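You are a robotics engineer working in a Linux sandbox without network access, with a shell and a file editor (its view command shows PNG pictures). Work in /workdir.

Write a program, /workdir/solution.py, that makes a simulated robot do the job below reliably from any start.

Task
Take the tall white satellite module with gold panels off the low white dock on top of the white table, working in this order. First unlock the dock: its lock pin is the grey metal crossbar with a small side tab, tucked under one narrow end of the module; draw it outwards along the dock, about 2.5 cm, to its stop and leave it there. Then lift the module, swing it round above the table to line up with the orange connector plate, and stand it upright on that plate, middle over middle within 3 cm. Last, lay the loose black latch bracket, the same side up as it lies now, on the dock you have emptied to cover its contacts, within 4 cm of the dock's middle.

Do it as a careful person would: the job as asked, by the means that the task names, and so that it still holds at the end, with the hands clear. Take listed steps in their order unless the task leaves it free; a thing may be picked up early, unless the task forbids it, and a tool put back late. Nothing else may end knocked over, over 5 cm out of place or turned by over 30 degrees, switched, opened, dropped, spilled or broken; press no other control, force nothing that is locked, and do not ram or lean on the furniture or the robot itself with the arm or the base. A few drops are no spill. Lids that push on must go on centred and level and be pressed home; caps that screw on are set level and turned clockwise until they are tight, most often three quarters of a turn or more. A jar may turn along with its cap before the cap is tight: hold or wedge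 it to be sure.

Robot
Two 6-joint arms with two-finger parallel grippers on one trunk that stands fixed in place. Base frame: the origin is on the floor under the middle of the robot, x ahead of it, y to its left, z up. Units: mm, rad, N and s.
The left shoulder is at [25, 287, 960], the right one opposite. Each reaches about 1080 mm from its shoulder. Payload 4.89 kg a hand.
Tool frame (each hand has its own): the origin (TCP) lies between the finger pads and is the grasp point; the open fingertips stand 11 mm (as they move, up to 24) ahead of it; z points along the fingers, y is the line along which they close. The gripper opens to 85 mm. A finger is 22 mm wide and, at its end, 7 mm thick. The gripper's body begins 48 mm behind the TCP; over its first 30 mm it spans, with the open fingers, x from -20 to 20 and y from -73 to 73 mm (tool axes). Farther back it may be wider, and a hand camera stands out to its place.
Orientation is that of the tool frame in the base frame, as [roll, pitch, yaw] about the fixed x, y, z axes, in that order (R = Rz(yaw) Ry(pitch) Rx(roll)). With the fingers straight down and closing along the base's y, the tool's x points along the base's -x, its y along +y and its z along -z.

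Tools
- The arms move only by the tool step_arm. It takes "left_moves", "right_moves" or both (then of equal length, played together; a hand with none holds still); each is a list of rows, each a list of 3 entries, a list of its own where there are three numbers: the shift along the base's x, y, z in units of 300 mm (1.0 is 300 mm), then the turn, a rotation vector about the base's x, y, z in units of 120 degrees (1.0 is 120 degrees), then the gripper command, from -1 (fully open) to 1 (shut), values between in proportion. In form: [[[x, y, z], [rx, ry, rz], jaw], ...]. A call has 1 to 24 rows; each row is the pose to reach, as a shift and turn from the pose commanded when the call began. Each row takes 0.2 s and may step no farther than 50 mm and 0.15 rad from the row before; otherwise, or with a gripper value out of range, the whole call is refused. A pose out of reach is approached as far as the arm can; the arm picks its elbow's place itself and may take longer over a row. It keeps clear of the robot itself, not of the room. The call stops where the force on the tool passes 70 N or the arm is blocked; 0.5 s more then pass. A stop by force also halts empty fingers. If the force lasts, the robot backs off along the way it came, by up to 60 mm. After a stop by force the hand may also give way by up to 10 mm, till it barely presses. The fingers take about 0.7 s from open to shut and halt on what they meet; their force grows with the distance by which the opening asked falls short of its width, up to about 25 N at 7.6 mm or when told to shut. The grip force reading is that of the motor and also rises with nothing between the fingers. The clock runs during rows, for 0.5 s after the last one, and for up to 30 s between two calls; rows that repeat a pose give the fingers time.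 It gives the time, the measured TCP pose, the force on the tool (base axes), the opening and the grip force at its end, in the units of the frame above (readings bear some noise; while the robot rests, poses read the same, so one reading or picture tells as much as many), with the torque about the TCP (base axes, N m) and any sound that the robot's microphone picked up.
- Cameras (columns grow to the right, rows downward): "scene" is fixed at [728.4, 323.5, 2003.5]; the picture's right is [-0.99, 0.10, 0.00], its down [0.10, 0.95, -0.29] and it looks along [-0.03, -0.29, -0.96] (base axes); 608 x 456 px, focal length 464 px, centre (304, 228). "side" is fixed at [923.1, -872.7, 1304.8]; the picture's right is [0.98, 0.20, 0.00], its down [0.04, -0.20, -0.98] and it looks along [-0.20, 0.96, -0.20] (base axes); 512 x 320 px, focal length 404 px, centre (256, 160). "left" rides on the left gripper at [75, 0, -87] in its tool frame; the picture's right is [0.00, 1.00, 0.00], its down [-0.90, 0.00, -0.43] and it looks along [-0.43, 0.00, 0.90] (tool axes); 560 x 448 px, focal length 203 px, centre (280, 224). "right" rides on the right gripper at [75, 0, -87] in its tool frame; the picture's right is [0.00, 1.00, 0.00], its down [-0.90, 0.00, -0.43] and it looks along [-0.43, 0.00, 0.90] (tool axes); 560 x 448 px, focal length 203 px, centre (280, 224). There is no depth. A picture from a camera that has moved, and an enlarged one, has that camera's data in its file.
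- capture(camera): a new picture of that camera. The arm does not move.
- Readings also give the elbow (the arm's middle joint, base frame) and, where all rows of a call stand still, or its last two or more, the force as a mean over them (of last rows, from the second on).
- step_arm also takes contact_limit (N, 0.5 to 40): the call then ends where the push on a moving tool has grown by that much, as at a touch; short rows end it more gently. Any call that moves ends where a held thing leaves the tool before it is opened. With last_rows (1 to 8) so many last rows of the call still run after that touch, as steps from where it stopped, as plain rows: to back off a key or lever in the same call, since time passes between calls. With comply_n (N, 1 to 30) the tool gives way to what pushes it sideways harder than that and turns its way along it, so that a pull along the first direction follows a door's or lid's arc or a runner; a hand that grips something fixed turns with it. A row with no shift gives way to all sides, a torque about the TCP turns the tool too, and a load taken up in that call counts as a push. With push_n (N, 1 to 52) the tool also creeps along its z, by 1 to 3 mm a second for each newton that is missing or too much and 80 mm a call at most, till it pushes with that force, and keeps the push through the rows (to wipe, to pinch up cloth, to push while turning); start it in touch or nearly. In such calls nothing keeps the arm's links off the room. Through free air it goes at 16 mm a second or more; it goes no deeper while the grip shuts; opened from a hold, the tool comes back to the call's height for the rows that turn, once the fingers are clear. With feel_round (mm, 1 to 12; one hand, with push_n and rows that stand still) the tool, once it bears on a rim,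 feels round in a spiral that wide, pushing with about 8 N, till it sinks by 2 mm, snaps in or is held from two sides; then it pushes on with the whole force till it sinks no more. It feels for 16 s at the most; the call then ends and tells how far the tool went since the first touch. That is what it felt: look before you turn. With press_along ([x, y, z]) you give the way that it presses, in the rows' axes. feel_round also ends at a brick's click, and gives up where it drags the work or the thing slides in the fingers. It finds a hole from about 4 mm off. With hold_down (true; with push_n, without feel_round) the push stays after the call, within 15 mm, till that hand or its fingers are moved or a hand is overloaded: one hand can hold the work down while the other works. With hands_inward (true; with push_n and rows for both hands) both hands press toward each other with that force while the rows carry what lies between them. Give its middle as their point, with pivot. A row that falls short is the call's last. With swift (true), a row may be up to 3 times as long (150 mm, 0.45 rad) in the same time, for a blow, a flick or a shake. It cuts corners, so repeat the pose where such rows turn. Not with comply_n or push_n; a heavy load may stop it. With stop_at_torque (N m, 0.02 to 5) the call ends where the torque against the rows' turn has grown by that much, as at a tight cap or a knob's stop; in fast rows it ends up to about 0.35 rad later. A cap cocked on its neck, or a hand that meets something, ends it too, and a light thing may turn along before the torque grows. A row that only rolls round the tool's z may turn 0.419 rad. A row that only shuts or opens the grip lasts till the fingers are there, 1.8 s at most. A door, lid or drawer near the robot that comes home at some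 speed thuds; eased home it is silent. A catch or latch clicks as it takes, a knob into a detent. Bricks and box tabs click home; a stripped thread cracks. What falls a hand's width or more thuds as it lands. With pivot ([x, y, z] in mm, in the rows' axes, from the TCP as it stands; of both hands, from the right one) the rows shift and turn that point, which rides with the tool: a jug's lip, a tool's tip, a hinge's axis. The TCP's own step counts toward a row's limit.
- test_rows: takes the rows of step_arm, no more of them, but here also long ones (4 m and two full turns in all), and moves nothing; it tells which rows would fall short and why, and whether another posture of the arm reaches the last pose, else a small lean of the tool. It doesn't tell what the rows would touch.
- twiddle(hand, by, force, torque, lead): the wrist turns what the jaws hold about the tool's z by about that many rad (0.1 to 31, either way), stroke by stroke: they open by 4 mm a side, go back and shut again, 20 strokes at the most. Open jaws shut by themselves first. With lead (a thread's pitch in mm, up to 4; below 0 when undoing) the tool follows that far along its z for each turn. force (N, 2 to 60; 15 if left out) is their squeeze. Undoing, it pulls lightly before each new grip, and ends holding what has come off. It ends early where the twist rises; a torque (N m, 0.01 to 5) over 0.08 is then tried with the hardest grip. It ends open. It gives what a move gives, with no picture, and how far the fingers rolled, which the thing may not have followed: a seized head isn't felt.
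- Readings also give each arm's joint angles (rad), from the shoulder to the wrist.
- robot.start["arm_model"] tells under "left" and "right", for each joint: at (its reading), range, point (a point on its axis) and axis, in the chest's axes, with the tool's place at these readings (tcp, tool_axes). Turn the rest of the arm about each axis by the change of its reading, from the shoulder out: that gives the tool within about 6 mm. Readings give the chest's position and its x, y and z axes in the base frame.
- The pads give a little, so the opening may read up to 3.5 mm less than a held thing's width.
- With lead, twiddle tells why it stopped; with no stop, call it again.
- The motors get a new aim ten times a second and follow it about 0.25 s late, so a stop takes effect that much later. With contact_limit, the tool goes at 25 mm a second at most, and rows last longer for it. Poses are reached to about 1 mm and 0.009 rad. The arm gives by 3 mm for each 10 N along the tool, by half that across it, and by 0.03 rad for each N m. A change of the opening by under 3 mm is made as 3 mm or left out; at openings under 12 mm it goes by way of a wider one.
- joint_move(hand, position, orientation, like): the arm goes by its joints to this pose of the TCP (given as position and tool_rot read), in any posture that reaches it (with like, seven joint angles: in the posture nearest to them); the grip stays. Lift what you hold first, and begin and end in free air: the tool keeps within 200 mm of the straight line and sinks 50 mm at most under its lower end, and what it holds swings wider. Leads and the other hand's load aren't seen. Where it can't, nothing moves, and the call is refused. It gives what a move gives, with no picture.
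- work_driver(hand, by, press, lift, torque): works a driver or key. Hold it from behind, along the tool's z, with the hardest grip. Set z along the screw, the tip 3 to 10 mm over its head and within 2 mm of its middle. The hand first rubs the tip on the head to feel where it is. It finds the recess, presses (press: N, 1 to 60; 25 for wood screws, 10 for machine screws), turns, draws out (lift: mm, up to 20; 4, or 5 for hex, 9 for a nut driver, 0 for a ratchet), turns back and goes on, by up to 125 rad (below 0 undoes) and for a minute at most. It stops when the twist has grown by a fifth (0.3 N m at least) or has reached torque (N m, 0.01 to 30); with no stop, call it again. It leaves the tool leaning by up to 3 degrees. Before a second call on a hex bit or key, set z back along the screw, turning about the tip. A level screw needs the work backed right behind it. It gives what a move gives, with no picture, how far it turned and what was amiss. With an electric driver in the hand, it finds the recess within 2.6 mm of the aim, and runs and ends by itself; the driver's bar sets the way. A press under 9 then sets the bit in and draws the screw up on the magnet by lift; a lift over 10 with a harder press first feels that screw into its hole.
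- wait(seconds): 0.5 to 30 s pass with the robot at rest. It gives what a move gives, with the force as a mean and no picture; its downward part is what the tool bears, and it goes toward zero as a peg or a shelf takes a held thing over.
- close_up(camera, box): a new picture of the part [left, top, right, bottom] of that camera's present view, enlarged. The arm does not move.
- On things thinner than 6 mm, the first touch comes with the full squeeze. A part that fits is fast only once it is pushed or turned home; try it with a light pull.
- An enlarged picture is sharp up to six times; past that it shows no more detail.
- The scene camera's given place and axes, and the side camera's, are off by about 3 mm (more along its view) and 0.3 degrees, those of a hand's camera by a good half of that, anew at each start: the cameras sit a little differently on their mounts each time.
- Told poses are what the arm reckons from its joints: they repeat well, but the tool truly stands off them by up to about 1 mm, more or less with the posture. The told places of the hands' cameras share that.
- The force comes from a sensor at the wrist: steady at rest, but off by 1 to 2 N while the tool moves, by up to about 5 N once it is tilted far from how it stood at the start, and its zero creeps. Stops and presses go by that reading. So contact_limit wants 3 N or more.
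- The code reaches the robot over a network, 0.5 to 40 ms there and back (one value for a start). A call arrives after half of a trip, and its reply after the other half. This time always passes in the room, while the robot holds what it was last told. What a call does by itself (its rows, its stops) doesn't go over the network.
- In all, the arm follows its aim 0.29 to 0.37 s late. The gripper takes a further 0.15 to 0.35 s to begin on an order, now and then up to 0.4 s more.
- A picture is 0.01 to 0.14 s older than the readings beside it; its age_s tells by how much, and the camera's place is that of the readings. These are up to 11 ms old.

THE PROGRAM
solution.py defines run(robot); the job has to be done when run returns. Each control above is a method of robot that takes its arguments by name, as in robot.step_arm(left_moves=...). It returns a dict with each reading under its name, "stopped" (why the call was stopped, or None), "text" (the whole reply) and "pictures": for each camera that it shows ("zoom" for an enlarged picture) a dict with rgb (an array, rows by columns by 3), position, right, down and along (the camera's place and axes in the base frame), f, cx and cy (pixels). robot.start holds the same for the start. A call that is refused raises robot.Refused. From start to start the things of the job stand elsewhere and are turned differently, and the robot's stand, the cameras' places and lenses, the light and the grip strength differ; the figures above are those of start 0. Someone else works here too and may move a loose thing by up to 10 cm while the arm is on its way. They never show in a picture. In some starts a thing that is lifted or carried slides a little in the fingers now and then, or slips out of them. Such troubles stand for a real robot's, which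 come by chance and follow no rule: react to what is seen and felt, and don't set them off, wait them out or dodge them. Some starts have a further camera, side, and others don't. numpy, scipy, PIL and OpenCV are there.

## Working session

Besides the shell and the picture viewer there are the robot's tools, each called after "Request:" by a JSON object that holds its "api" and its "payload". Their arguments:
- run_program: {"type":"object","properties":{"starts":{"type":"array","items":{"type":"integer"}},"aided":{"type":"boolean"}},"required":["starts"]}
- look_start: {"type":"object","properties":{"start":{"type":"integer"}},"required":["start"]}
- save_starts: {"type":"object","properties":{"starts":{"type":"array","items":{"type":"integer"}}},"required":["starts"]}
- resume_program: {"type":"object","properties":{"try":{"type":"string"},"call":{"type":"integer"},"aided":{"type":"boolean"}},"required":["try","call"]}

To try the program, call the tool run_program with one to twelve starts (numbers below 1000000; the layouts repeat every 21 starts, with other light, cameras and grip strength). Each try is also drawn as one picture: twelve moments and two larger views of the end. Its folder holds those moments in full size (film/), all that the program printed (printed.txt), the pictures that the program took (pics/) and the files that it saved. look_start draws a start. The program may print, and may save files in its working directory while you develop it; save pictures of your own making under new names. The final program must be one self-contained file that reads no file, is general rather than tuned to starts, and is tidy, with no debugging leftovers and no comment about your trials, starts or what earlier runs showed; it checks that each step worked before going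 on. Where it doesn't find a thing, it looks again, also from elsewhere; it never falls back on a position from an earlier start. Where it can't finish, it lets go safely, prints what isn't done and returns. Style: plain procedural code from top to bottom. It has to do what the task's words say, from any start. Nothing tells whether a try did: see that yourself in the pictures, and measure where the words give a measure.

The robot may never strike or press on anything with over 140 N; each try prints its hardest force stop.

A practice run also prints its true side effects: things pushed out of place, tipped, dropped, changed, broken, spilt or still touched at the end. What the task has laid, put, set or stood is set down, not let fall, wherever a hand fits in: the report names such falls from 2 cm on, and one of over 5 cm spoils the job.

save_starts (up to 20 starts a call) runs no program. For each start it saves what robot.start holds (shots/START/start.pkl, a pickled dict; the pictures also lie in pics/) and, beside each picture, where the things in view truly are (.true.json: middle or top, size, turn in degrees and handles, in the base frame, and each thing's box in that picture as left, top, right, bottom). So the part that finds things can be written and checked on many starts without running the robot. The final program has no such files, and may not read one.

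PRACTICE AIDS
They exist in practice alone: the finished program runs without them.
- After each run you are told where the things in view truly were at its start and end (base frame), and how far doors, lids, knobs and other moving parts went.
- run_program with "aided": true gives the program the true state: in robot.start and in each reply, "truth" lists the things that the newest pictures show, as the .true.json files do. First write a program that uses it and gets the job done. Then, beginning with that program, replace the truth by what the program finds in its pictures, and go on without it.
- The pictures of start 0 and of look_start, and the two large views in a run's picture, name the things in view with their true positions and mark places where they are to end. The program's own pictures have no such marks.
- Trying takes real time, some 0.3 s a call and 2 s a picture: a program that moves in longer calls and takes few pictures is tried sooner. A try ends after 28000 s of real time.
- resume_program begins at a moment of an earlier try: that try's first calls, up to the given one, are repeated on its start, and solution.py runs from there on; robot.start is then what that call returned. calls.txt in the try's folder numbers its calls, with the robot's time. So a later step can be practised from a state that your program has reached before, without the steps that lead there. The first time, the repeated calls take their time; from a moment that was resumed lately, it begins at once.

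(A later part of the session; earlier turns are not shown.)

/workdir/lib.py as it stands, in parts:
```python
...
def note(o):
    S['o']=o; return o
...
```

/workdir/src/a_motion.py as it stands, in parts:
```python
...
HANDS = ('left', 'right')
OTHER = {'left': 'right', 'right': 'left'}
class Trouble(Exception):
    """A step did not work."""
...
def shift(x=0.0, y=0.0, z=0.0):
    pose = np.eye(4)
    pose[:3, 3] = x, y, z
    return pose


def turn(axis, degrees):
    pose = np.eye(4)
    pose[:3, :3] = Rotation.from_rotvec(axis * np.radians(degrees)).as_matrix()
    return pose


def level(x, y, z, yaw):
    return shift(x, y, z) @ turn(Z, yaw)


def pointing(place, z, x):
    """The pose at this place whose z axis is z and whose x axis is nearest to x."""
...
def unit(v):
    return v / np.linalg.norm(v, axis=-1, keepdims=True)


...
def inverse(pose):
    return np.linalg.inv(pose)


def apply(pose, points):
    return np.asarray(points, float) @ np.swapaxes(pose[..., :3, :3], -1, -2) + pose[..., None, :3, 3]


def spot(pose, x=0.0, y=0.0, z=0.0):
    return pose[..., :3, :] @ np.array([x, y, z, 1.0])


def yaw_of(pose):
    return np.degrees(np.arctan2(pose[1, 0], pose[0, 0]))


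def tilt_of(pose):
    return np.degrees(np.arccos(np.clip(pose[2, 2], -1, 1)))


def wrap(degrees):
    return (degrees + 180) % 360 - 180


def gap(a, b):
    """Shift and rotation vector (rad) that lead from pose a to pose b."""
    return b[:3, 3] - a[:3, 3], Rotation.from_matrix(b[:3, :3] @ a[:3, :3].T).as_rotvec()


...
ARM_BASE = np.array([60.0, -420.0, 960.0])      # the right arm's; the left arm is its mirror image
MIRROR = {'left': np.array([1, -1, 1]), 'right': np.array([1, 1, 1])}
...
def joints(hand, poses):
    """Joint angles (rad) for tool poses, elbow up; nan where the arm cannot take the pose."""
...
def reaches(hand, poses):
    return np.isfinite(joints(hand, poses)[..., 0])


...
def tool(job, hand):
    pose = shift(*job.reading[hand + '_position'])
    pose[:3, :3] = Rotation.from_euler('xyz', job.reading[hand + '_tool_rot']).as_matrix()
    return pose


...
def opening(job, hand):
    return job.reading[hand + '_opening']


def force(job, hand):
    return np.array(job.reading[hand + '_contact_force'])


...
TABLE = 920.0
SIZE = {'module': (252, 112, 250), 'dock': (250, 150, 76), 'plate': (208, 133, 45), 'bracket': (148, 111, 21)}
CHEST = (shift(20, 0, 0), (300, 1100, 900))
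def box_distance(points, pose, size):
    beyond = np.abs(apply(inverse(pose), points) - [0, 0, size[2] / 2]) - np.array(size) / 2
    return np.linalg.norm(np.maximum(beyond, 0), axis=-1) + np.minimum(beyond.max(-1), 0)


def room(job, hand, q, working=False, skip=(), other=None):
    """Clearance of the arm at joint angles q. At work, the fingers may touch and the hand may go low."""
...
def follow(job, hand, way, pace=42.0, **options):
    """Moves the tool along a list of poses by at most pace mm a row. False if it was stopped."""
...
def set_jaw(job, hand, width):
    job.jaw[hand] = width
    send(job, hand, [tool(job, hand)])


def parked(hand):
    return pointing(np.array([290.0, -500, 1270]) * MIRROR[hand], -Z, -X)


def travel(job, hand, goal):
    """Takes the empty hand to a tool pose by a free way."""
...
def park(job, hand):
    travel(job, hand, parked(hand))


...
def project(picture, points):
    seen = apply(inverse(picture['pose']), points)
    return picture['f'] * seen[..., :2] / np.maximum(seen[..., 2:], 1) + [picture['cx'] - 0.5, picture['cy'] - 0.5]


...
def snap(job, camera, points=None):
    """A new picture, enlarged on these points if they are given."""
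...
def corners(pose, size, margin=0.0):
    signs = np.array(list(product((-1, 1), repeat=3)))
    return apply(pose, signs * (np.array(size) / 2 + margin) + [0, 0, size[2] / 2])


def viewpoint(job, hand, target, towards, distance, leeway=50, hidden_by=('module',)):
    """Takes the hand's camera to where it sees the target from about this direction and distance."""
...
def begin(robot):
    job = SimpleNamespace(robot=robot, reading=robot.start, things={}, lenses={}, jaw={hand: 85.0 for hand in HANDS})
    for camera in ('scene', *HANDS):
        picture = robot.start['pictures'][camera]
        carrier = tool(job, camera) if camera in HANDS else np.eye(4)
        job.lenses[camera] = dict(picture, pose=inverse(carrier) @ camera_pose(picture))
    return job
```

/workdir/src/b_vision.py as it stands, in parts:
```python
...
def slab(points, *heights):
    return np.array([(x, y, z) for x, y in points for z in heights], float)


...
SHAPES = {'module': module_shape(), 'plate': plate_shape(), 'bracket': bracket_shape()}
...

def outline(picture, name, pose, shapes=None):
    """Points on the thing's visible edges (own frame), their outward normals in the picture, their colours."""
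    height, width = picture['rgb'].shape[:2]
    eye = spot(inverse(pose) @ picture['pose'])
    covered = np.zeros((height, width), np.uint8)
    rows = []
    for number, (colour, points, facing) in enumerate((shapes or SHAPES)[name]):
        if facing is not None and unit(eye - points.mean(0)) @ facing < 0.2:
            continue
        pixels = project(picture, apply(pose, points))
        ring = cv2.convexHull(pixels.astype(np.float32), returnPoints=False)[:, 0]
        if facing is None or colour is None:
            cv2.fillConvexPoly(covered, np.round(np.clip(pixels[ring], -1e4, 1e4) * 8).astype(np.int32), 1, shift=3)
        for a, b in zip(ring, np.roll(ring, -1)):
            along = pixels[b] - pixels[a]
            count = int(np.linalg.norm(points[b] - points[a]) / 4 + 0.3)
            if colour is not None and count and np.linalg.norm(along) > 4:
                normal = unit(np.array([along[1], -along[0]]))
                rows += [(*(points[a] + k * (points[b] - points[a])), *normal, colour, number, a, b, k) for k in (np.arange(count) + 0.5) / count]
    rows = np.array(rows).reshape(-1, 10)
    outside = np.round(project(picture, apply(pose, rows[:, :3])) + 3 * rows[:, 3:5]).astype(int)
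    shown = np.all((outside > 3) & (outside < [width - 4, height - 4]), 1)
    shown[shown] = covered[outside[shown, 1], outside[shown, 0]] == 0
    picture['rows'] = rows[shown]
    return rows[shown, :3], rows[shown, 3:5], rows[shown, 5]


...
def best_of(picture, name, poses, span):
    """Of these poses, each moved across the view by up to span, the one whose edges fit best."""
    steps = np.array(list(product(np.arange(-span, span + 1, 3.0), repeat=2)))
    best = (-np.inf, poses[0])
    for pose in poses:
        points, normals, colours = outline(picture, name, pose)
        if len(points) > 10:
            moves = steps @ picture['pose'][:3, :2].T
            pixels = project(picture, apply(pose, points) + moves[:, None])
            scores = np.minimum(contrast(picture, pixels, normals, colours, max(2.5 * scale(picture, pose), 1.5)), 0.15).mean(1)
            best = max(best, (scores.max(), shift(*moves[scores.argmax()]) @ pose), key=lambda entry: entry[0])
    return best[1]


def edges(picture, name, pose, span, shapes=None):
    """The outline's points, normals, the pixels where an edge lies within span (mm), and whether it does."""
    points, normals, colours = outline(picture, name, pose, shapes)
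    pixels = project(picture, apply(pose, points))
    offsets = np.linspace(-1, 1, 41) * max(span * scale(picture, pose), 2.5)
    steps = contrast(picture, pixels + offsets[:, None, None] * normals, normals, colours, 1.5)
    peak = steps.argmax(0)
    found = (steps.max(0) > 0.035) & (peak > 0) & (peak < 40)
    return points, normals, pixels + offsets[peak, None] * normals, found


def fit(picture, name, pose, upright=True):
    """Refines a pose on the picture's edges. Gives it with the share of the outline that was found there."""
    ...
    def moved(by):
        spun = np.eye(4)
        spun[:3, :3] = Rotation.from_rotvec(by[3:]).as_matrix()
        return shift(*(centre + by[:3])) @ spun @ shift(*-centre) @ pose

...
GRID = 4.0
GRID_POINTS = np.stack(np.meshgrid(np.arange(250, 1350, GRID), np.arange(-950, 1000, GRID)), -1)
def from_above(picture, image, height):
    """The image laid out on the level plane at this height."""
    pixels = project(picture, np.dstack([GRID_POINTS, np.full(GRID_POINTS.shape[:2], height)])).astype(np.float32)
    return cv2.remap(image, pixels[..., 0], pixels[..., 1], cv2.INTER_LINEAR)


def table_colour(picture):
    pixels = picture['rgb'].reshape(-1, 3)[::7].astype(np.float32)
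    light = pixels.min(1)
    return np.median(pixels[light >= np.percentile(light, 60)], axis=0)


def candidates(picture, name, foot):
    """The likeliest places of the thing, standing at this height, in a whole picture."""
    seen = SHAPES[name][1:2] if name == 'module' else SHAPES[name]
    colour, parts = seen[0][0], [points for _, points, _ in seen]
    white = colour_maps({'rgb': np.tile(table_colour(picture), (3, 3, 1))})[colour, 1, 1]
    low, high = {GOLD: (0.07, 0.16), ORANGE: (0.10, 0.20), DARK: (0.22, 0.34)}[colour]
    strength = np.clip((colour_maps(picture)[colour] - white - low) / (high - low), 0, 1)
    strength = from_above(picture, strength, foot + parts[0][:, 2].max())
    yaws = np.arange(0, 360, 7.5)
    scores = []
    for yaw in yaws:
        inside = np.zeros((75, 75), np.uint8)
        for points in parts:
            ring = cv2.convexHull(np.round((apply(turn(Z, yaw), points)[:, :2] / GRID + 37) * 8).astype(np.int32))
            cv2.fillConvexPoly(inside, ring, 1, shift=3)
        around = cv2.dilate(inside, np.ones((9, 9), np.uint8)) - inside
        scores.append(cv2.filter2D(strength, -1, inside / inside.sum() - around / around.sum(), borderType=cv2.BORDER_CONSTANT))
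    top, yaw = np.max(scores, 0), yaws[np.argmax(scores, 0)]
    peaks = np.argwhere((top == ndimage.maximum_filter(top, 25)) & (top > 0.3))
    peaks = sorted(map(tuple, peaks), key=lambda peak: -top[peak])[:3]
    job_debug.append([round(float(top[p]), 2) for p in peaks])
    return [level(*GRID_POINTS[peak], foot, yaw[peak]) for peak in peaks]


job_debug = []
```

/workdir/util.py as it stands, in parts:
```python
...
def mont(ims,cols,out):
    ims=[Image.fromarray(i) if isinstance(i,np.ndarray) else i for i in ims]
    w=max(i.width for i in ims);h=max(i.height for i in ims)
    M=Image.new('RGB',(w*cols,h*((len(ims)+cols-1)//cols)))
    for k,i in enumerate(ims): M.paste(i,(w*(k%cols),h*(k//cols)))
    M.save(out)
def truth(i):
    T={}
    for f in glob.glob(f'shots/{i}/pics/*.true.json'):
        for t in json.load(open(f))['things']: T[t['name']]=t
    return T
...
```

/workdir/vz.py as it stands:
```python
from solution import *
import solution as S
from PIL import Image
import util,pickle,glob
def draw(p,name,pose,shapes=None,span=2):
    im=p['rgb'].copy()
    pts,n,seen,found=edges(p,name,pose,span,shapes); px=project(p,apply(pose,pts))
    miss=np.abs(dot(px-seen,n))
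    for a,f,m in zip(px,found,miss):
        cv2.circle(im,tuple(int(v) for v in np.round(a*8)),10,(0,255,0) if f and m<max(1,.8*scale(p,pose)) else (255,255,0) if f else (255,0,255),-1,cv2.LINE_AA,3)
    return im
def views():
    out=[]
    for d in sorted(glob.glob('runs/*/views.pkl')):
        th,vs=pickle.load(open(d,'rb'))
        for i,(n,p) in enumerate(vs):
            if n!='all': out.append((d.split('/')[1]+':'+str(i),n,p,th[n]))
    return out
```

```bash
cd /workdir; python3 - <<'EOF'
s=open('src/b_vision.py').read()
s=s.replace("    job_debug.append([round(float(top[p]), 2) for p in peaks])\n","").replace("\n\njob_debug = []\n","")
s=s.replace("def outline(picture, name, pose, shapes=None):","def outline(picture, name, pose):")
s=s.replace("for number, (colour, points, facing) in enumerate((shapes or SHAPES)[name]):","for colour, points, facing in SHAPES[name]:")
s=s.replace("*normal, colour, number, a, b, k) for k in","*normal, colour) for k in").replace("reshape(-1, 10)","reshape(-1, 6)").replace("    picture['rows'] = rows[shown]\n","")
s=s.replace("def edges(picture, name, pose, span, shapes=None):","def edges(picture, name, pose, span):").replace("outline(picture, name, pose, shapes)","outline(picture, name, pose)")
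open('src/b_vision.py','w').write(s)
s=open('vz.py').read().replace("span,shapes)","span)")
open('vz.py','w').write(s)
EOF
cat > src/c_find.py <<'EOF'


def standing(pose, heights):
    """The pose made exactly level at one of the heights, if it is nearly so."""
    height = min(heights, key=lambda z: abs(z - pose[2, 3]))
    if tilt_of(pose) > 1.5 or abs(height - pose[2, 3]) > 8:
        return pose
    return level(*spot(pose, 0, 0, 15)[:2], height, yaw_of(pose))


def identify(job, camera, name, guess):
    """Enlarges the place of a guess and fits the thing there, either way round. None if it isn't there."""
    picture = snap(job, camera, corners(guess, SIZE[name], 25))
    fits = []
    for half_turn in (0, 180):
        poses = [guess @ turn(Z, half_turn + twist) for twist in (-4, 0, 4)]
        fits.append(fit(picture, name, best_of(picture, name, poses, 15)))
    pose, share = max(fits, key=lambda entry: entry[1])
    return level(*pose[:2, 3], guess[2, 3], yaw_of(pose)) if share > 0.55 else None


def whole_views(job):
    """Whole pictures of the table: the scene camera's, then the hands' from several places."""
    yield snap(job, 'scene')
    for hand in HANDS:
        park(job, hand)
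    yield snap(job, 'scene')
    for y in (-200, 200, -550, 550):
        hand = 'left' if y > 0 else 'right'
        if viewpoint(job, hand, np.array([780.0, y, TABLE]), np.array([-0.5, 0, 1]), 620, hidden_by=()):
            yield snap(job, hand)
            park(job, hand)


def locate(job, name, feet=(TABLE,), views=None):
    """Searches the table for the thing, standing at one of these heights."""
    for picture in views or whole_views(job):
        for foot in feet:
            for guess in candidates(picture, name, foot):
                pose = identify(job, picture['camera'], name, guess)
                if pose is not None:
                    job.things[name] = pose
                    return pose
    raise Trouble(f'the {name} was not found')


def clutter(job):
    """Where the scene camera sees something other than bare table, on the grid."""
    picture = snap(job, 'scene')
    colours = (cv2.GaussianBlur(picture['rgb'].astype(np.float32), (0, 0), 1) + 5) / (table_colour(picture) + 5)
    bare = (colours.max(-1) > 0.55) & (colours.max(-1) < 1.35 * colours.min(-1))
    job.clutter = ndimage.binary_opening(from_above(picture, bare.astype(np.float32), TABLE + 15) < 0.5, iterations=2)


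def cluttered(job, points):
    cells = np.round((points[..., :2] - GRID_POINTS[0, 0]) / GRID).astype(int)
    rows, columns = job.clutter.shape
    return job.clutter[np.clip(cells[..., 1], 0, rows - 1), np.clip(cells[..., 0], 0, columns - 1)]
EOF
cat > src/d_plan.py <<'EOF'


# ---------------------------------------------------------------- planning a transfer

BAR = np.array([0, -45.5, 240.0])       # the middle of the module's top hinge bar
BAR_WIDTH, BRACKET_WIDTH = 19.0, 68.5
SWING = 16.0                            # held by its bar, the module may swing this far, foot towards its -y
STAND_OFF = 65.0
FOOTPRINT = {'module': (-150, 150, -150, 80), 'bracket': (-95, 95, -75, 75)}    # as carried, with a margin
SAG = {'module': 22.0, 'bracket': 0.0}


def about(point, axis, degrees):
    return shift(*point) @ turn(axis, degrees) @ shift(*-np.array(point, float))


def camera_sides(lean):
    """A leaning hand must have its camera on top."""
    return (1, -1) if abs(lean) <= 20 else (np.sign(lean),)


def module_grips():
    """Ways to take the bar: slanted away from the module's top, and leaning along the bar."""
    grips = []
    for slant, lean in product(range(0, 46, 5), range(-50, 51, 10)):
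        a, b = np.radians([slant, lean])
        inward = Y * np.sin(a) - Z * np.cos(a)
        z = inward * np.cos(b) + X * np.sin(b)
        tip = BAR + inward * (8 + 0.13 * min(slant, 35) - 11 * abs(np.sin(b))) + X * 11 * np.sin(2 * b)
        for side in camera_sides(lean):
            pose = pointing(tip - 24 * z, z, side * X)
            back = pose @ shift(0, 0, -STAND_OFF)
            grips.append(SimpleNamespace(
                pose=pose, cost=slant + slant ** 2 / 40 + lean ** 2 / 120, label=(slant, lean),
                take=[back, pose, shift(0, 0, 30) @ pose, shift(0, -20, 52) @ pose],
                put=[back, pose, shift(0, 66, 46) @ pose, shift(0, 0, 52) @ pose]))
    return grips


def bracket_grips():
    """Ways to take the bracket across its waist, leaning along its length."""
    grips = []
    for lean in range(-55, 56, 5):
        b = np.radians(lean)
        z = X * np.sin(b) - Z * np.cos(b)
        tip = np.array([0.22 * lean, 0, 2 + 11 * abs(np.sin(b))])
        for side in camera_sides(lean):
            pose = pointing(tip - 17 * z, z, side * X)
            grips.append(SimpleNamespace(
                pose=pose, cost=lean ** 2 / 80, label=lean,
                take=[shift(0, 0, 85) @ pose, pose], put=[shift(0, 0, 45) @ pose, pose]))
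    return grips


GRIPS = {'module': module_grips(), 'bracket': bracket_grips()}


def grip_costs(name, hand, stands, stage):
    """For each stand and grip, the grip's cost for taking or putting there; inf where it is out of reach."""
    stations = np.array([getattr(grip, stage) for grip in GRIPS[name]])
    fine = np.array([reaches(hand, stand @ stations).all(-1) for stand in stands])
    return np.where(fine, [grip.cost for grip in GRIPS[name]], np.inf)


def footprint(name):
    x0, x1, y0, y1 = FOOTPRINT[name]
    return slab(product(np.linspace(x0, x1, 13), np.linspace(y0, y1, 11)), 0)


def carry_way(job, name, hand, hold, start, end):
    """Tool poses that take the level thing from start to end, low but over all that is in the way."""
    spin = wrap(yaw_of(end) - yaw_of(start))
    part = np.linspace(0, 1, 41)
    line = np.linspace(start[:3, 3], end[:3, 3], len(part))
    homeward = unit((ARM_BASE * MIRROR[hand] - line[20]) * [1, 1, 0])
    for swing, bend, haste in product((spin, spin - 360 * np.sign(spin)), (0, 40, 80, 140, -80, 200), (1, 0.6, 1.7)):
        places = line + bend * np.sin(np.pi * part)[:, None] * homeward
        poses = np.array([level(*place[:2], 0, yaw_of(start) + swing * k ** haste) for place, k in zip(places, part)])
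        under = apply(poses, footprint(name))
        tops = TABLE + 45.0 * cluttered(job, under).any(1)
        for other, pose in job.things.items():
            if other != name:
                over = (box_distance(under + pose[2, 3] * Z, pose, SIZE[other]) < 1).any(1)
                tops = np.maximum(tops, over * (pose[2, 3] + SIZE[other][2]))
        travelled = np.linalg.norm(end[:3, 3] - start[:3, 3]) + 2 * abs(swing) + bend
        needs = np.concatenate([[start[2, 3]], tops[1:-1] + SAG[name] + 9, [end[2, 3]]])
        poses[:, 2, 3] = (needs - 0.5 * travelled * np.abs(part - part[:, None])).max(1)
        poses[[0, -1]] = start, end
        q = joints(hand, poses @ hold)
        if tops.max() < TABLE + 100 and np.abs(np.diff(q, axis=0)).max() < 0.5 and arm_is_clear(job, hand, q, name):
            return poses @ hold
    return None


def arm_is_clear(job, hand, q, name):
    return room(job, hand, q, working=True, skip=(name,), other=joints(OTHER[hand], parked(OTHER[hand]))).min() > 4


def lifted(name, stand):
    upright = level(*stand[:3, 3], yaw_of(stand))
    return upright @ (shift(0, -20, 52) if name == 'module' else shift(0, 0, 30))


def hovering(name, stand):
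    return stand @ shift(0, 0, 52 if name == 'module' else 14)


def workable(job, name, hand, grip, start, end):
    """Whether the arm keeps clear of everything while it takes the thing from start to end."""
    for stand, stations in ((start, grip.take), (end, grip.put)):
        scene = SimpleNamespace(reading=job.reading, things=dict(job.things, **{name: stand}))
        if not arm_is_clear(scene, hand, joints(hand, stand @ np.array(stations)), 'bracket'):
            return False
    return carry_way(job, name, hand, grip.pose, lifted(name, start), hovering(name, end)) is not None


def resting_places(job, name):
    """Bare spots on the table, among the things that stand on it, at which this thing could be set down."""
    hull = cv2.convexHull(np.array([pose[:2, 3] for pose in job.first_seen.values()], np.float32))
    places = [place for place in GRID_POINTS[::6, ::6].reshape(-1, 2) if cv2.pointPolygonTest(hull, tuple(place), True) > -40]
    stands = np.array([level(*place, TABLE, yaw) for place in places for yaw in range(0, 360, 15)])
    length, width = np.array(SIZE[name][:2]) / 2 + 25
    under = apply(stands, slab(product(np.linspace(-length, length, 13), np.linspace(-width, width, 8)), 0))
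    free = ~cluttered(job, under).any(1)
    for other, pose in job.things.items():
        if other != name:
            free &= box_distance(under, pose, SIZE[other]).min(1) > 15
    return stands[free]


def plan(job, name, goals):
    """The hand, the grip and the stand for the next carry: to one of the goals (pose, cost) or to a stop
    on the table, from which another grip reaches one. The last value is the goal's number, or None."""
    start = job.things[name]
    ends = [pose for pose, _ in goals]
    takes = {hand: grip_costs(name, hand, [start], 'take')[0] for hand in HANDS}
    puts = {hand: grip_costs(name, hand, ends, 'put') + np.array([cost for _, cost in goals])[:, None] for hand in HANDS}
    options = []
    for hand in HANDS:
        costs = np.where(np.isfinite(takes[hand]), puts[hand], np.inf)
        options += [(costs[goal, grip], hand, grip, ends[goal], goal, None) for goal, grip in np.argwhere(np.isfinite(costs))]
    stops = resting_places(job, name) if min([option[0] for option in options] + [np.inf]) > 30 else []
    for hand, second in product(HANDS, HANDS) if len(stops) else ():
        first = np.where(np.isfinite(takes[hand]), grip_costs(name, hand, stops, 'put'), np.inf)
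        onward = np.where(np.isfinite(grip_costs(name, second, stops, 'take')), puts[second].min(0), np.inf)
        for stop, there, on in zip(stops, first, onward):
            later = on.argmin()
            goal = ends[puts[second][:, later].argmin()]
            detour = np.linalg.norm(stop[:3, 3] - start[:3, 3]) + np.linalg.norm(stop[:3, 3] - goal[:3, 3])
            cost = 30 + max(there.min(), on.min()) + 0.3 * min(there.min(), on.min()) + detour / 100
            if np.isfinite(cost):
                options.append((cost, hand, there.argmin(), stop, None, (second, GRIPS[name][later], stop, goal)))
    for cost, hand, grip, end, goal, onward in sorted(options, key=lambda option: option[0])[:150]:
        if workable(job, name, hand, GRIPS[name][grip], start, end) and (onward is None or workable(job, name, *onward)):
            job.note = (cost, onward and (onward[0], onward[1].label, yaw_of(inverse(job.things['plate']) @ onward[3]).round()))
            return hand, GRIPS[name][grip], end, goal
    raise Trouble(f'no arm can move the {name} where it has to go')


# The module's seats on the plate. In the first, the hinge barrels of the two mesh; in the second,
# half a turn round, the module stands on the plate's barrels.
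SEATS = [(shift(1.0, 11.5, 27), 0), (level(0, -1, 44, 180), 45)]

# The bracket's places on the dock. Lying along the dock it covers the contacts, and is borne on both
# sides by the dock's barrels; one way round that needs a small shift.
BEDS = [(level(0, side, 73, half_turn + twist), cost + abs(twist))
        for side, half_turn, cost in ((0, 180, 0), (8, 0, 8)) for twist in range(-30, 31, 5)]
EOF
cat src/a_motion.py src/b_vision.py src/c_find.py src/d_plan.py > solution.py
cat > t3.py <<'EOF'
from vz import *
import time,sys
NAMES={'module':'satellite module','dock':'corner dock','plate':'spare connector plate','bracket':'small latch bracket'}
def mkjob(i):
    s=util.start(i); T=util.truth(i)
    job=begin(SimpleNamespace(start=s,capture=lambda camera:s))
    job.things={k:level(*T[n]['centre'][:2],T[n]['foot_top_z'][0],T[n]['yaw']) for k,n in NAMES.items()}
    job.first_seen=dict(job.things); clutter(job); return job
if __name__=='__main__':
  for i in range(21):
    job=mkjob(i); line=[]; t=time.time()
    for name,ref,G in (('module','plate',SEATS),('bracket','dock',BEDS)):
        for leg in range(3):
            try: hand,grip,end,goal=plan(job,name,[(job.things[ref]@p,c) for p,c in G])
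            except Trouble as e: line.append(str(e)); break
            line.append(f"{name[0]}:{hand[0]}{grip.label} c{job.note[0]:.0f} ->"+(f"goal{wrap(yaw_of(G[goal][0])):.0f}" if goal is not None else f"{end[:2,3].round()} {yaw_of(end):.0f}"))
            job.things[name]=end
            if goal is not None: break
    print(i,' | '.join(line),round(time.time()-t,1))
EOF
python3 t3.py
```

```text
0 no arm can move the module where it has to go | no arm can move the bracket where it has to go 0.6
1 m:l(25, 0) c41 ->goal0 | b:l-30 c26 ->goal-165 0.6
2 m:r(5, -30) c49 ->[754.  58.] -105 | m:l(0, 10) c1 ->goal0 | b:r10 c1 ->goal-180 0.9
3 no arm can move the module where it has to go | no arm can move the bracket where it has to go 0.6
4 m:l(45, 30) c103 ->goal0 | b:r10 c1 ->goal-180 0.2
5 m:l(0, 20) c3 ->goal0 | b:l0 c0 ->goal-180 0.0
6 m:r(25, 0) c41 ->goal0 | b:r10 c1 ->goal-180 0.2
7 m:r(0, -40) c13 ->goal0 | b:r0 c0 ->goal-180 0.1
8 m:l(5, 30) c13 ->goal0 | no arm can move the bracket where it has to go 0.1
9 m:r(20, -40) c43 ->goal0 | b:r0 c0 ->goal-180 0.5
10 m:l(45, 10) c96 ->goal0 | no arm can move the bracket where it has to go 0.5
11 m:l(5, -40) c19 ->goal0 | b:l0 c0 ->goal-180 0.0
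12 m:r(30, 10) c98 ->goal-180 | b:r0 c0 ->goal-180 0.2
13 m:r(25, 40) c99 ->goal-180 | b:r0 c0 ->goal-180 0.7
14 m:r(30, 30) c105 ->goal-180 | b:r0 c0 ->goal-180 0.6
15 no arm can move the module where it has to go | no arm can move the bracket where it has to go 5.4
16 m:r(40, 20) c128 ->goal-180 | b:r0 c0 ->goal-180 0.0
17 m:r(10, -20) c61 ->[730. -38.] -165 | m:l(15, 0) c21 ->goal0 | b:r0 c0 ->goal-180 0.9
18 m:l(10, 0) c12 ->goal0 | b:l0 c0 ->goal-180 0.1
19 m:l(25, 0) c41 ->goal0 | b:r40 c20 ->goal-180 0.2
20 m:r(5, -30) c123 ->[802. 106.] -135 | m:l(20, 30) c82 ->goal-180 | b:r10 c1 ->goal-180 1.4
```

```bash
cd /workdir; cat > t4.py <<'EOF'
from t3 import *
ims=[]
for i in (0,3,4,10,14,16):
    job=mkjob(i); st=resting_places(job,'module')
    p=snap(job,'scene'); im=from_above(p,p['rgb'],935).copy(); im[job.clutter]//=2
    for s in st:
        c=np.round((s[:2,3]-GRID_POINTS[0,0])/GRID).astype(int); cv2.circle(im,tuple(map(int,c)),1,(0,255,0),-1)
    ims.append(im[::-1])
    for name,ref,G in (('module','plate',SEATS),('bracket','dock',BEDS)):
      for h in HANDS:
        t=grip_costs(name,h,[job.things[name]],'take')[0]; pu=grip_costs(name,h,[job.things[ref]@g for g,c in G],'put')
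        f=lambda c:(GRIPS[name][c.argmin()%len(GRIPS[name])].label if np.isfinite(c.min()) else None)
        print(i,len(st),name,h,'take',f(t),'put',f(pu[0]) if name=='module' else f(pu.ravel()),f(pu[1]) if name=='module' else '')
util.mont(ims,6,'v/a.png')
EOF
python3 t4.py | grep -v "take None put None"
```

```text
0 0 module left take None put (15, 30) None
0 0 module right take (5, -50) put None None
0 0 bracket right take 0 put 25 
3 0 module left take None put (25, 50) None
3 0 module right take (25, -50) put None None
3 0 bracket right take 0 put 40 
4 0 module left take (45, 30) put (0, 10) (0, -10)
4 0 module right take (5, -30) put None None
4 0 bracket left take 0 put None 
4 0 bracket right take 0 put 5 
10 0 module left take (45, 10) put (5, -30) (0, 50)
10 0 module right take (10, -50) put None None
10 0 bracket left take 0 put None 
10 0 bracket right take -5 put 30 
14 22 module left take None put (0, -40) (0, 40)
14 22 module right take (15, 0) put None (30, 30)
14 22 bracket right take 0 put 0 
16 4 module left take None put (0, -10) (0, 10)
16 4 module right take (5, -30) put (0, -50) (0, 50)
16 4 bracket left take 20 put None 
16 4 bracket right take 0 put 0 
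```

View /workdir/v/a.png

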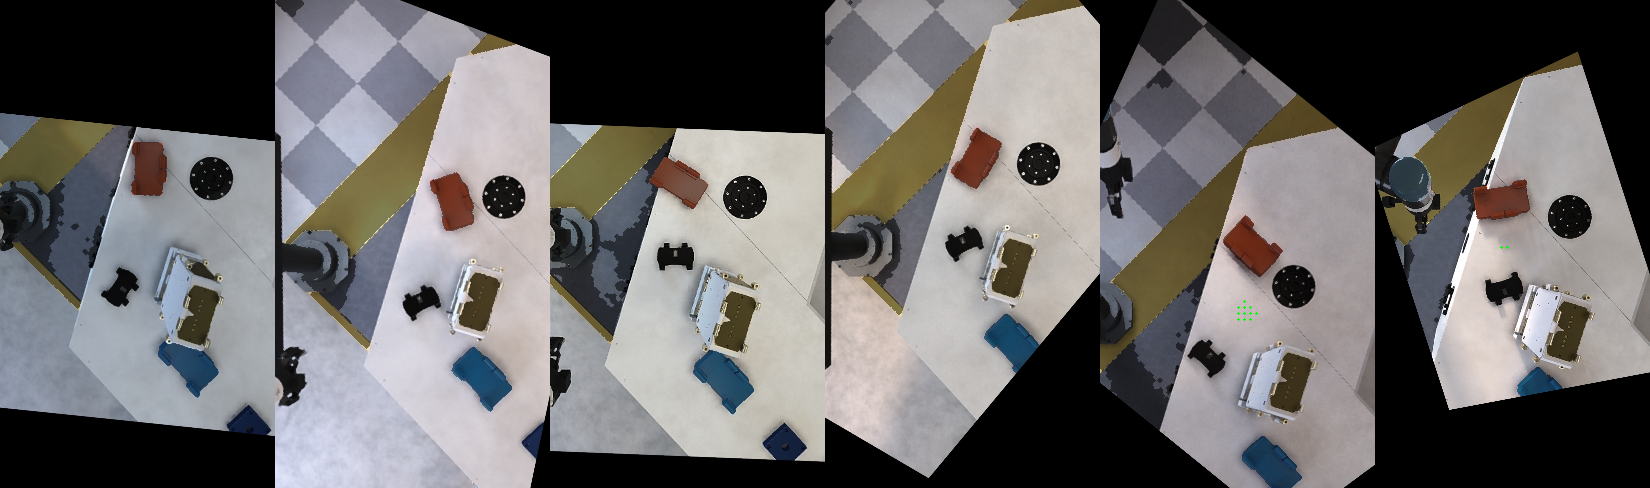

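```bash
cd /workdir; cat > t5.py <<'EOF'
from t3 import *
for i in list(range(21))+list(range(100,120)):
    job=mkjob(i); p=snap(job,'scene')
    col=(cv2.GaussianBlur(p['rgb'].astype(np.float32),(0,0),1)+5)/(table_colour(p)+5)
    D=job.things['dock']
    def S(u,v):
        px=np.round(project(p,apply(D,slab(product(u,v),0)))).astype(int); ok=(px>0).all(1)&(px<[608,456]).all(1); px=px[ok]; c=col[px[:,1],px[:,0]]
        return c[c.max(1)<1.35*c.min(1)].max(1)
    f=S(range(-450,150,8),range(-450,-385,8)); t=S(range(-450,250,8),range(-310,-100,8)); t=t[t>.4]
    print(i,'floor',np.percentile(f,[50,90,99]).round(2) if len(f) else None,'table',np.percentile(t,[2,10,50]).round(2),end=' || ' if i%2==0 else '\n')
EOF
python3 t5.py
```

```text
0 floor [0.57 0.63 0.65] table [0.64 0.85 0.96] || 1 floor [0.52 0.54 0.68] table [0.67 0.86 0.99]
2 floor [0.55 0.57 0.59] table [0.72 0.9  1.02] || 3 floor [0.66 0.69 0.91] table [0.66 0.88 1.02]
4 floor [0.58 0.61 0.62] table [0.73 0.91 1.02] || 5 floor [0.63 0.69 0.71] table [0.69 0.85 0.97]
6 floor [0.5  0.58 0.66] table [0.69 0.86 0.99] || 7 floor [0.47 0.56 0.88] table [0.65 0.83 0.97]
8 floor [0.55 0.64 0.68] table [0.67 0.86 1.01] || 9 floor [0.49 0.86 0.9 ] table [0.72 0.89 1.01]
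10 floor [0.59 0.63 0.69] table [0.7  0.87 1.  ] || 11 floor [0.52 0.54 0.63] table [0.64 0.79 0.9 ]
12 floor [0.47 0.55 0.6 ] table [0.7  0.84 0.98] || 13 floor [0.45 0.53 0.58] table [0.8 1.  1. ]
14 floor [0.57 0.59 0.61] table [0.68 0.98 1.11] || 15 floor [0.55 0.83 0.89] table [0.7  0.86 0.96]
16 floor [0.57 0.59 0.6 ] table [0.69 0.86 1.14] || 17 floor [0.61 1.09 1.13] table [0.72 0.92 1.03]
18 floor [0.51 0.56 0.79] table [0.69 0.84 0.92] || 19 floor [0.5  0.54 0.62] table [0.59 0.88 0.99]
20 floor [0.46 0.56 0.69] table [0.74 0.91 0.99] || 100 floor [0.43 0.52 0.55] table [0.69 0.86 0.97] || 101 floor [0.52 0.58 0.63] table [0.69 0.83 1.05]
102 floor [0.57 0.64 0.69] table [0.69 0.85 0.99] || 103 floor [0.46 0.5  0.64] table [0.64 0.8  1.05]
104 floor [0.43 0.61 0.72] table [0.71 0.89 1.11] || 105 floor [0.65 0.7  0.92] table [0.68 0.83 0.94]
106 floor [0.5  0.53 0.63] table [0.69 0.88 1.02] || 107 floor [0.64 0.66 0.96] table [0.67 0.89 1.  ]
108 floor [0.58 0.6  0.64] table [0.63 0.85 0.97] || 109 floor [0.5  0.54 0.54] table [0.67 0.88 1.  ]
110 floor [0.61 0.63 0.65] table [0.66 0.86 0.98] || 111 floor [0.48 0.52 0.55] table [0.63 0.8  0.98]
112 floor [0.53 0.59 0.65] table [0.69 0.91 1.02] || 113 floor [0.46 0.54 0.64] table [0.62 0.78 0.91]
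114 floor [0.55 0.56 0.58] table [0.65 0.86 0.97] || 115 floor [0.51 0.53 0.61] table [0.67 0.86 0.99]
116 floor [0.67 0.69 0.7 ] table [0.64 0.82 0.97] || 117 floor [0.51 0.58 0.65] table [0.65 0.84 0.97]
118 floor [0.67 0.77 1.17] table [0.69 0.89 0.98] || 119 floor [0.44 0.67 0.78] table [0.66 0.85 1.  ]
```

```bash
cd /workdir; python3 - <<'EOF'
s=open('src/d_plan.py').read()
a=s.index('def resting_places'); b=s.index('def plan(')
s=s[:a]+'''def resting_places(job, name):
    """Bare spots on the table top at which the thing could be set down."""
    places = product(np.arange(*TABLE_TOP[0], 20), np.arange(*TABLE_TOP[1], 20), range(0, 360, 15))
    stands = np.array([level(x, y, 0, yaw) for x, y, yaw in places])
    length, width = np.array(FOOT[name]) / 2 + 14
    under = apply(stands, slab(product(np.linspace(-length, length, 11), np.linspace(-width, width, 7)), 0))
    free = np.all((under[..., :2] > TABLE_TOP[:, 0]) & (under[..., :2] < TABLE_TOP[:, 1]), (1, 2))
    stands, under = job.things['dock'] @ stands[free], apply(job.things['dock'], under[free])
    free = ~cluttered(job, under).any(1)
    for other, pose in job.things.items():
        if other != name:
            free &= box_distance(under, pose, SIZE[other]).min(1) > 5
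    return stands[free]


'''+s[b:]
s=s.replace("SAG = {","FOOT = {'module': (206, 112), 'bracket': (148, 111)}\nTABLE_TOP = np.array([[-650, 300], [-320, 100]])    # the part near the robot, in the frame of the dock fixed on it\nSAG = {")
s=s.replace('''    fine = np.array([reaches(hand, stand @ stations).all(-1) for stand in stands])
''','''    fine = np.array([reaches(hand, stand @ stations[:, 1]) for stand in stands])
    for some, stand in zip(fine, stands):
        some[some] = reaches(hand, stand @ stations[some]).all(-1)
''')
s=s.replace('''    for hand, second in product(HANDS, HANDS) if len(stops) else ():
        first = np.where(np.isfinite(takes[hand]), grip_costs(name, hand, stops, 'put'), np.inf)
        onward = np.where(np.isfinite(grip_costs(name, second, stops, 'take')), puts[second].min(0), np.inf)
        for stop, there, on in zip(stops, first, onward):''','''    if len(stops):
        first = {hand: np.maximum(takes[hand], grip_costs(name, hand, stops, 'put')) for hand in HANDS}
        onward = {hand: np.maximum(grip_costs(name, hand, stops, 'take'), puts[hand].min(0)) for hand in HANDS}
    for hand, second in product(HANDS, HANDS) if len(stops) else ():
        for stop, there, on in zip(stops, first[hand], onward[second]):''')
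open('src/d_plan.py','w').write(s)
s=open('src/c_find.py').read().replace("colours.max(-1) > 0.55","colours.max(-1) > 0.5")
open('src/c_find.py','w').write(s)
s=open('src/a_motion.py').read().replace("'dock': (250, 150, 76)","'dock': (228, 128, 74)")
open('src/a_motion.py','w').write(s)
EOF
cat src/a_motion.py src/b_vision.py src/c_find.py src/d_plan.py > solution.py; python3 t3.py
```

```text
0 m:r(20, -40) c87 ->[810.  65.] -77 | m:l(15, 30) c28 ->goal0 | b:r40 c20 ->goal-180 1.9
1 m:l(25, 0) c41 ->goal0 | b:l-30 c26 ->goal-165 3.3
2 m:r(5, -30) c49 ->[768.  89.] -107 | m:l(0, 10) c1 ->goal0 | b:r10 c1 ->goal-180 2.4
3 no arm can move the module where it has to go | no arm can move the bracket where it has to go 4.7
4 m:r(5, -30) c53 ->[ 694. -222.] -92 | m:l(0, 30) c8 ->goal0 | b:r10 c1 ->goal-180 1.2
5 m:l(0, 20) c3 ->goal0 | b:l0 c0 ->goal-180 0.0
6 m:r(25, 0) c41 ->goal0 | b:r10 c1 ->goal-180 1.5
7 m:r(0, -40) c13 ->goal0 | b:r0 c0 ->goal-180 0.1
8 m:l(5, 30) c13 ->goal0 | no arm can move the bracket where it has to go 0.1
9 m:r(20, -40) c43 ->goal0 | b:r0 c0 ->goal-180 1.3
10 m:l(45, 10) c96 ->goal0 | b:r-5 c59 ->[ 791. -130.] -77 | b:r40 c25 ->goal175 3.1
11 m:l(5, -40) c19 ->goal0 | b:l0 c0 ->goal-180 0.1
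12 m:r(30, 10) c98 ->goal-180 | b:r0 c0 ->goal-180 2.1
13 m:r(5, -10) c51 ->[ 746. -104.] 178 | m:l(5, -30) c13 ->goal0 | b:r0 c0 ->goal-180 1.5
14 m:r(15, 0) c100 ->[ 816. -175.] -47 | m:l(0, 40) c58 ->goal-180 | b:r0 c0 ->goal-180 5.2
15 m:r(40, -40) c175 ->[923.  64.] -92 | m:l(35, -10) c111 ->goal-180 | b:r0 c79 ->[ 862. -272.] 73 | b:r45 c45 ->goal160 11.6
16 m:r(40, 20) c128 ->goal-180 | b:r0 c0 ->goal-180 0.1
17 m:r(5, -30) c60 ->[825.  -6.] -137 | m:l(15, 0) c21 ->goal0 | b:r0 c0 ->goal-180 1.5
18 m:l(10, 0) c12 ->goal0 | b:l0 c0 ->goal-180 0.0
19 m:l(25, 0) c41 ->goal0 | b:r40 c20 ->goal-180 0.8
20 m:r(5, -30) c123 ->[833.  28.] -122 | m:l(20, 30) c82 ->goal-180 | b:r10 c1 ->goal-180 5.1
```

```bash
cd /workdir; cat > src/e_task.py <<'EOF'


# ---------------------------------------------------------------- close looks

def inspect(job, name, hands, towards, distance):
    """Measures a thing at rest with a hand's camera. False if it is not where it was thought to be."""
    pose = job.things[name]
    for hand in hands:
        if viewpoint(job, hand, spot(pose, 0, 0, SIZE[name][2] / 2), towards, distance, hidden_by={'module'} - {name}):
            picture = snap(job, hand, corners(pose, SIZE[name], 25))
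            pose = best_of(picture, name, [pose @ turn(Z, twist) for twist in (-3, 0, 3)], 18)
            pose, share = fit(picture, name, pose, upright=name != 'module')
            log(job, 'inspect', name, hand, pose, share)
            if share > 0.5:
                job.things[name] = standing(pose, job.heights[name])
            return share > 0.5
    raise Trouble(f'no camera could be brought to the {name}')


def module_view(job, hand):
    """The direction from which a hand best sees the markers in one of the module's walls."""
    pose = job.things['module']
    across = pose[:3, 1] * np.sign(pose[:3, 1] @ (ARM_BASE * MIRROR[hand] - pose[:3, 3]))
    return across + 0.4 * Z


def measure(job, name, hands):
    """Brings the pose of the module or the bracket up to date, searching for it if it has moved."""
    for _ in range(3):
        towards = module_view(job, hands[0]) if name == 'module' else np.array([-0.3, 0, 1])
        if inspect(job, name, hands, towards, 400 if name == 'module' else 280):
            return job.things[name]
        locate(job, name, job.heights[name])
    raise Trouble(f'the {name} could not be measured')


def nearest_hands(pose):
    return HANDS if pose[1, 3] > 0 else HANDS[::-1]


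# ---------------------------------------------------------------- step 1: the lock pin

TAB = np.array([84.0, -69.5, 73.0])     # the lock pin's tab in the dock's frame, while locked
PIN_TRAVEL = 26.0


def pin_grip(job):
    """A hand, and its pose for pinching the tab from the side, camera underneath."""
    dock = job.things['dock']
    for slope, hand in product((45, 40, 50, 35, 55), nearest_hands(dock)):
        z = Y * np.sin(np.radians(slope)) - Z * np.cos(np.radians(slope))
        pose = pointing(TAB - 17 * z, z, -Y)
        stations = dock @ np.array([pose @ shift(0, 0, -STAND_OFF), pose, shift(PIN_TRAVEL + 6) @ pose])
        if arm_is_clear(job, hand, joints(hand, stations), None):
            return hand, pose
    raise Trouble('no arm reaches the lock pin')


def unlock(job):
    hand, pose = pin_grip(job)
    dock = job.things['dock']
    park(job, OTHER[hand])
    drawn = 0.0
    for short in (0, 3, -2, 5):
        grip = dock @ shift(drawn) @ pose @ shift(0, 0, -short)
        job.jaw[hand] = 40
        travel(job, hand, grip @ shift(0, 0, -STAND_OFF))
        follow(job, hand, [grip @ shift(0, 0, -20)], 20)
        follow(job, hand, [grip], 4, contact_limit=6)
        set_jaw(job, hand, 0)
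        log(job, 'tab', hand)
        at_stop = False
        if 4.5 < opening(job, hand) < 12:
            follow(job, hand, [dock @ shift(PIN_TRAVEL - 6) @ inverse(dock) @ dock @ shift(-drawn) @ inverse(dock) @ tool(job, hand)], 4, contact_limit=20)
            log(job, 'pull1', hand)
            at_stop = not follow(job, hand, [shift(*14 * dock[:3, 0]) @ tool(job, hand)], 1, contact_limit=5)
            drawn = spot(inverse(dock) @ tool(job, hand))[0] - TAB[0]
            at_stop = at_stop and drawn > PIN_TRAVEL - 5 and 4.5 < opening(job, hand) < 12
            log(job, 'pull2', hand, drawn)
        set_jaw(job, hand, 36)
        follow(job, hand, [tool(job, hand) @ shift(0, 0, -STAND_OFF)], 20)
        if at_stop:
            return
    raise Trouble('the lock pin is not drawn to its stop')


# ---------------------------------------------------------------- step 2: the module

def holds(job, hand, name):
    return 12 < opening(job, hand) < 36 if name == 'module' else abs(opening(job, hand) - BRACKET_WIDTH) < 8


def carry(job, hand, name, way, pace):
    """Moves the held thing. False if it has left the fingers."""
    arrived = follow(job, hand, way, pace)
    if not arrived and holds(job, hand, name):
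        arrived = follow(job, hand, way[-1:], pace / 2) if len(way) < 4 else False
        if not arrived and holds(job, hand, name):
            raise Trouble(f'the arm was stopped while carrying the {name}')
    return holds(job, hand, name)


def take_module(job, hand, grip):
    """Takes the module by its bar and lifts it. False if it is not in the fingers."""
    stand = job.things['module']
    back, pose, *rise = stand @ np.array(grip.take)
    job.jaw[hand] = 48
    travel(job, hand, back)
    follow(job, hand, [pose @ shift(0, 0, -15)], 20)
    follow(job, hand, [pose], 4, contact_limit=5)
    log(job, 'at bar', hand, np.round(gap(tool(job, hand), pose)[0], 1))
    set_jaw(job, hand, 0)
    log(job, 'bar shut', hand)
    return holds(job, hand, 'module') and carry(job, hand, 'module', [rise[0], lifted('module', stand) @ grip.pose], 6)


def swing_of(pose):
    """By how much the module's top leans towards its +y."""
    return np.degrees(np.arctan2(-pose[2, 1], pose[2, 2]))


def watch(job, hand, hold, with_plate):
    """The other hand's look at the held module, and at the plate under it: their poses as that camera
    sees them (None for a thing that is not there)."""
    level_guess, plate = tool(job, hand) @ inverse(hold), job.things['plate']
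    guesses = [level_guess @ about(BAR, X, -swing) @ about(BAR, Y, nod) for swing in range(-2, 26, 2) for nod in (-2, 0, 2)]
    wanted = [corners(guesses[k], SIZE['module'], 5) for k in (0, -1)] + [corners(plate, SIZE['plate'], 15)] * with_plate
    picture = snap(job, OTHER[hand], np.vstack(wanted))
    module, share = fit(picture, 'module', best_of(picture, 'module', guesses, 9), upright=False)
    log(job, 'watch', 'module', hand, module, share)
    if share < 0.5 or not with_plate:
        return module if share >= 0.5 else None, None
    plate, share = fit(picture, 'plate', best_of(picture, 'plate', [plate @ turn(Z, twist) for twist in (-3, 0, 3)], 15))
    log(job, 'watch', 'plate', hand, plate, share)
    return module, plate if share > 0.4 else None


def stand_module(job, hand, grip, end, goal):
    """Stands the hovering module at its end pose, on a seat of the plate or on the table. The module may
    hang aslant, so it is landed on the edge that hangs lowest and then rolled upright about that edge."""
    on_plate = goal is not None
    edge, clearance = ((0, 42, 0), 27) if goal == 0 else ((0, 54, 0), 12)
    job.things['module'] = hovering('module', end) @ about(BAR, X, -SWING / 2)
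    if not viewpoint(job, OTHER[hand], spot(end, 0, 0, 120), module_view(job, OTHER[hand]), 430, hidden_by=()):
        raise Trouble('the other hand cannot watch the module')
    for offset in (0, 2.5, -2.5, 5, -5):
        for _ in range(4):
            module, plate = watch(job, hand, grip.pose, on_plate)
            if module is None or on_plate and plate is None:
                return False
            seat = level(*plate[:3, 3], yaw_of(plate)) @ SEATS[goal][0] @ shift(offset) if on_plate else end
            aim = shift(0, 0, clearance) @ seat @ about(edge, X, -swing_of(module))
            miss = spot(aim, *edge) - spot(module, *edge)
            log(job, 'miss', hand, np.round(seat[:3, :3].T @ miss, 1), round(swing_of(module), 1))
            if np.linalg.norm(miss[:2]) < 1 and np.linalg.norm(gap(module, aim)[1]) < 0.015:
                break
            if not carry(job, hand, 'module', [aim @ inverse(module) @ tool(job, hand)], 10):
                return False
        above = tool(job, hand)
        follow(job, hand, [shift(0, 0, miss[2] - clearance - 8) @ above], 2, contact_limit=4)
        log(job, 'touch', hand, round(tool(job, hand)[2, 3] - above[2, 3], 1))
        if not holds(job, hand, 'module'):
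            return False
        module, _ = watch(job, hand, grip.pose, False)
        if module is not None and spot(module, *edge)[2] - seat[2, 3] < 7:
            break
        carry(job, hand, 'module', [above], 6)
    else:
        raise Trouble('the module does not seat')
    bars = [spot(seat @ about(edge, X, -swing), *BAR) for swing in np.linspace(swing_of(module), 0, 9)]
    here = tool(job, hand)
    follow(job, hand, [shift(*(bar - bars[0])) @ here for bar in bars[1:]], 5)
    log(job, 'rolled', hand)
    job.things['module'] = end
    return True


def withdraw(job, hand, name):
    """Lets go and backs away."""
    set_jaw(job, hand, 48 if name == 'module' else 85)
    here = tool(job, hand)
    follow(job, hand, [here @ shift(0, 0, -STAND_OFF) if name == 'module' else shift(0, 0, 45) @ here], 15)
EOF
cat > src/z_log.py <<'EOF'


NAMES={'module':'satellite module','dock':'corner dock','plate':'spare connector plate','bracket':'small latch bracket'}
def truths(o):
    T={t['name']:t for t in o.get('truth',[])}
    return {k:(T[n]['centre'],T[n]['yaw'],T[n]['tilt'],T[n]['foot_top_z'][0]) for k,n in NAMES.items() if n in T}
LOG=open('log.txt','w')
def fmt(a):
    if isinstance(a,np.ndarray) and a.shape==(4,4):
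        return f"[{a[0,3]:.1f} {a[1,3]:.1f} {a[2,3]:.1f} yaw {yaw_of(a):.1f} sw {swing_of(a):.1f} nod {np.degrees(np.arcsin(a[2,0])):.1f}]"
    if isinstance(a,float): return f'{a:.2f}'
    return str(a)
def log(job,*a):
    o=job.reading; s=f"{o['clock']:.0f}s "+' '.join(map(fmt,a))
    if len(a)>1 and a[1] in HANDS:
        h=a[1]; s+=f" | F{np.round(force(job,h)).astype(int).tolist()} op {opening(job,h)} N {o[h+'_finger_force']} {str(o.get('stopped') or '')[:40]}"
    LOG.write(s+'\n'); LOG.flush()
EOF
cat > src/x_grip.py <<'EOF'

TESTS=[(0,0),(0,40),(15,-30),(30,0),(25,50),(40,-40),(5,-50),(45,10)]
def run(robot):
    job=begin(robot); job.heights={'module':(975,TABLE,TABLE+27,TABLE+44),'bracket':(TABLE,993)}
    for h in HANDS: park(job,h)
    locate(job,'module',(975,)); locate(job,'plate'); locate(job,'bracket'); clutter(job)
    log(job,'found',*job.things.values())
    M=measure(job,'module',nearest_hands(job.things['module']))
    job.things['dock']=level(*M[:2,3],TABLE,yaw_of(M))
    unlock(job)
    hand='left'
    for n,lab in enumerate(TESTS):
        stops=resting_places(job,'module'); best=None
        for k,g in enumerate(GRIPS['module']):
            if g.label==lab and np.isfinite(grip_costs('module',hand,[job.things['module']],'take')[0,k]):
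                nxt=[j for j,x in enumerate(GRIPS['module']) if x.label==TESTS[(n+1)%len(TESTS)]]
                ok=np.isfinite(grip_costs('module',hand,stops,'put')[:,k])&np.isfinite(grip_costs('module',hand,stops,'take')[:,nxt]).any(1)
                for e in sorted(stops[ok],key=lambda e:abs(wrap(yaw_of(e)-yaw_of(job.things['dock'])))+.2*e[1,3]):
                    if workable(job,'module',hand,g,job.things['module'],e): best=g,e; break
            if best: break
        if not best: log(job,'skip',lab); continue
        g,end=best; log(job,'=== TEST',lab,end)
        park(job,'right'); start=job.things['module']
        ok=take_module(job,hand,g); log(job,'lifted',hand)
        if ok:
            ok=carry(job,hand,'module',carry_way(job,'module',hand,g.pose,lifted('module',start),hovering('module',end)),20); log(job,'carried',hand)
        if ok: ok=stand_module(job,hand,g,end,None)
        if not ok and holds(job,hand,'module'): log(job,'give up'); return
        withdraw(job,hand,'module')
        measure(job,'module',('right','left'))
        log(job,'truth',truths(robot.capture(camera='scene')).get('module'))
EOF
cat > mk.sh <<'EOF'
cat src/a_motion.py src/b_vision.py src/c_find.py src/d_plan.py src/e_task.py src/z_log.py $@ > solution.py; python3 -c "import ast;ast.parse(open('solution.py').read())"
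EOF
sh mk.sh src/x_grip.py
```

```text
(no output)
```

Request:
{"api": "run_program", "payload": {"starts": [5], "aided": true}}

```text
start 5: the program crashed; ended at 7 s after 9 calls; force stops 0; side effects: none; picture: runs/022_start5/film.png
truly, at the start (base frame, mm): corner dock lock pin middle [832.0, 383.0, 985.0], slid to 26.0 (shut 0.0, open 26.0); satellite module middle [815.0, 447.0, 1100.0], turned -62.0 degrees; spare connector plate middle [474.0, 581.0, 942.0], turned -52.0 degrees; small latch bracket middle [717.0, 267.0, 930.0], turned 67.0 degrees; corner dock middle [815.0, 447.0, 956.0], turned -62.0 degrees
truly, at the end (base frame, mm): corner dock lock pin middle [832.0, 383.0, 985.0], slid to 26.0 (shut 0.0, open 26.0); satellite module middle [815.0, 447.0, 1100.0], turned -62.0 degrees; spare connector plate middle [474.0, 581.0, 942.0], turned -52.0 degrees; small latch bracket middle [717.0, 267.0, 930.0], turned 67.0 degrees; corner dock middle [815.0, 447.0, 956.0], turned -62.0 degrees
truly, parts that move: corner dock lock pin slides from 0 (shut) to 26 (open) mm: 26 at the start, 26 to 26 on the way, 26 at the end
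Traceback (most recent call last):
  File "solution.py", line 972, in run
    log(job,'found',*job.things.values())
    ~~~^^^^^^^^^^^^^^^^^^^^^^^^^^^^^^^^^^
  File "solution.py", line 963, in log
    if len(a)>1 and a[1] in HANDS:
                    ^^^^^^^^^^^^^
ValueError: The truth value of an array with more than one element is ambiguous. Use a.any() or a.all()
```

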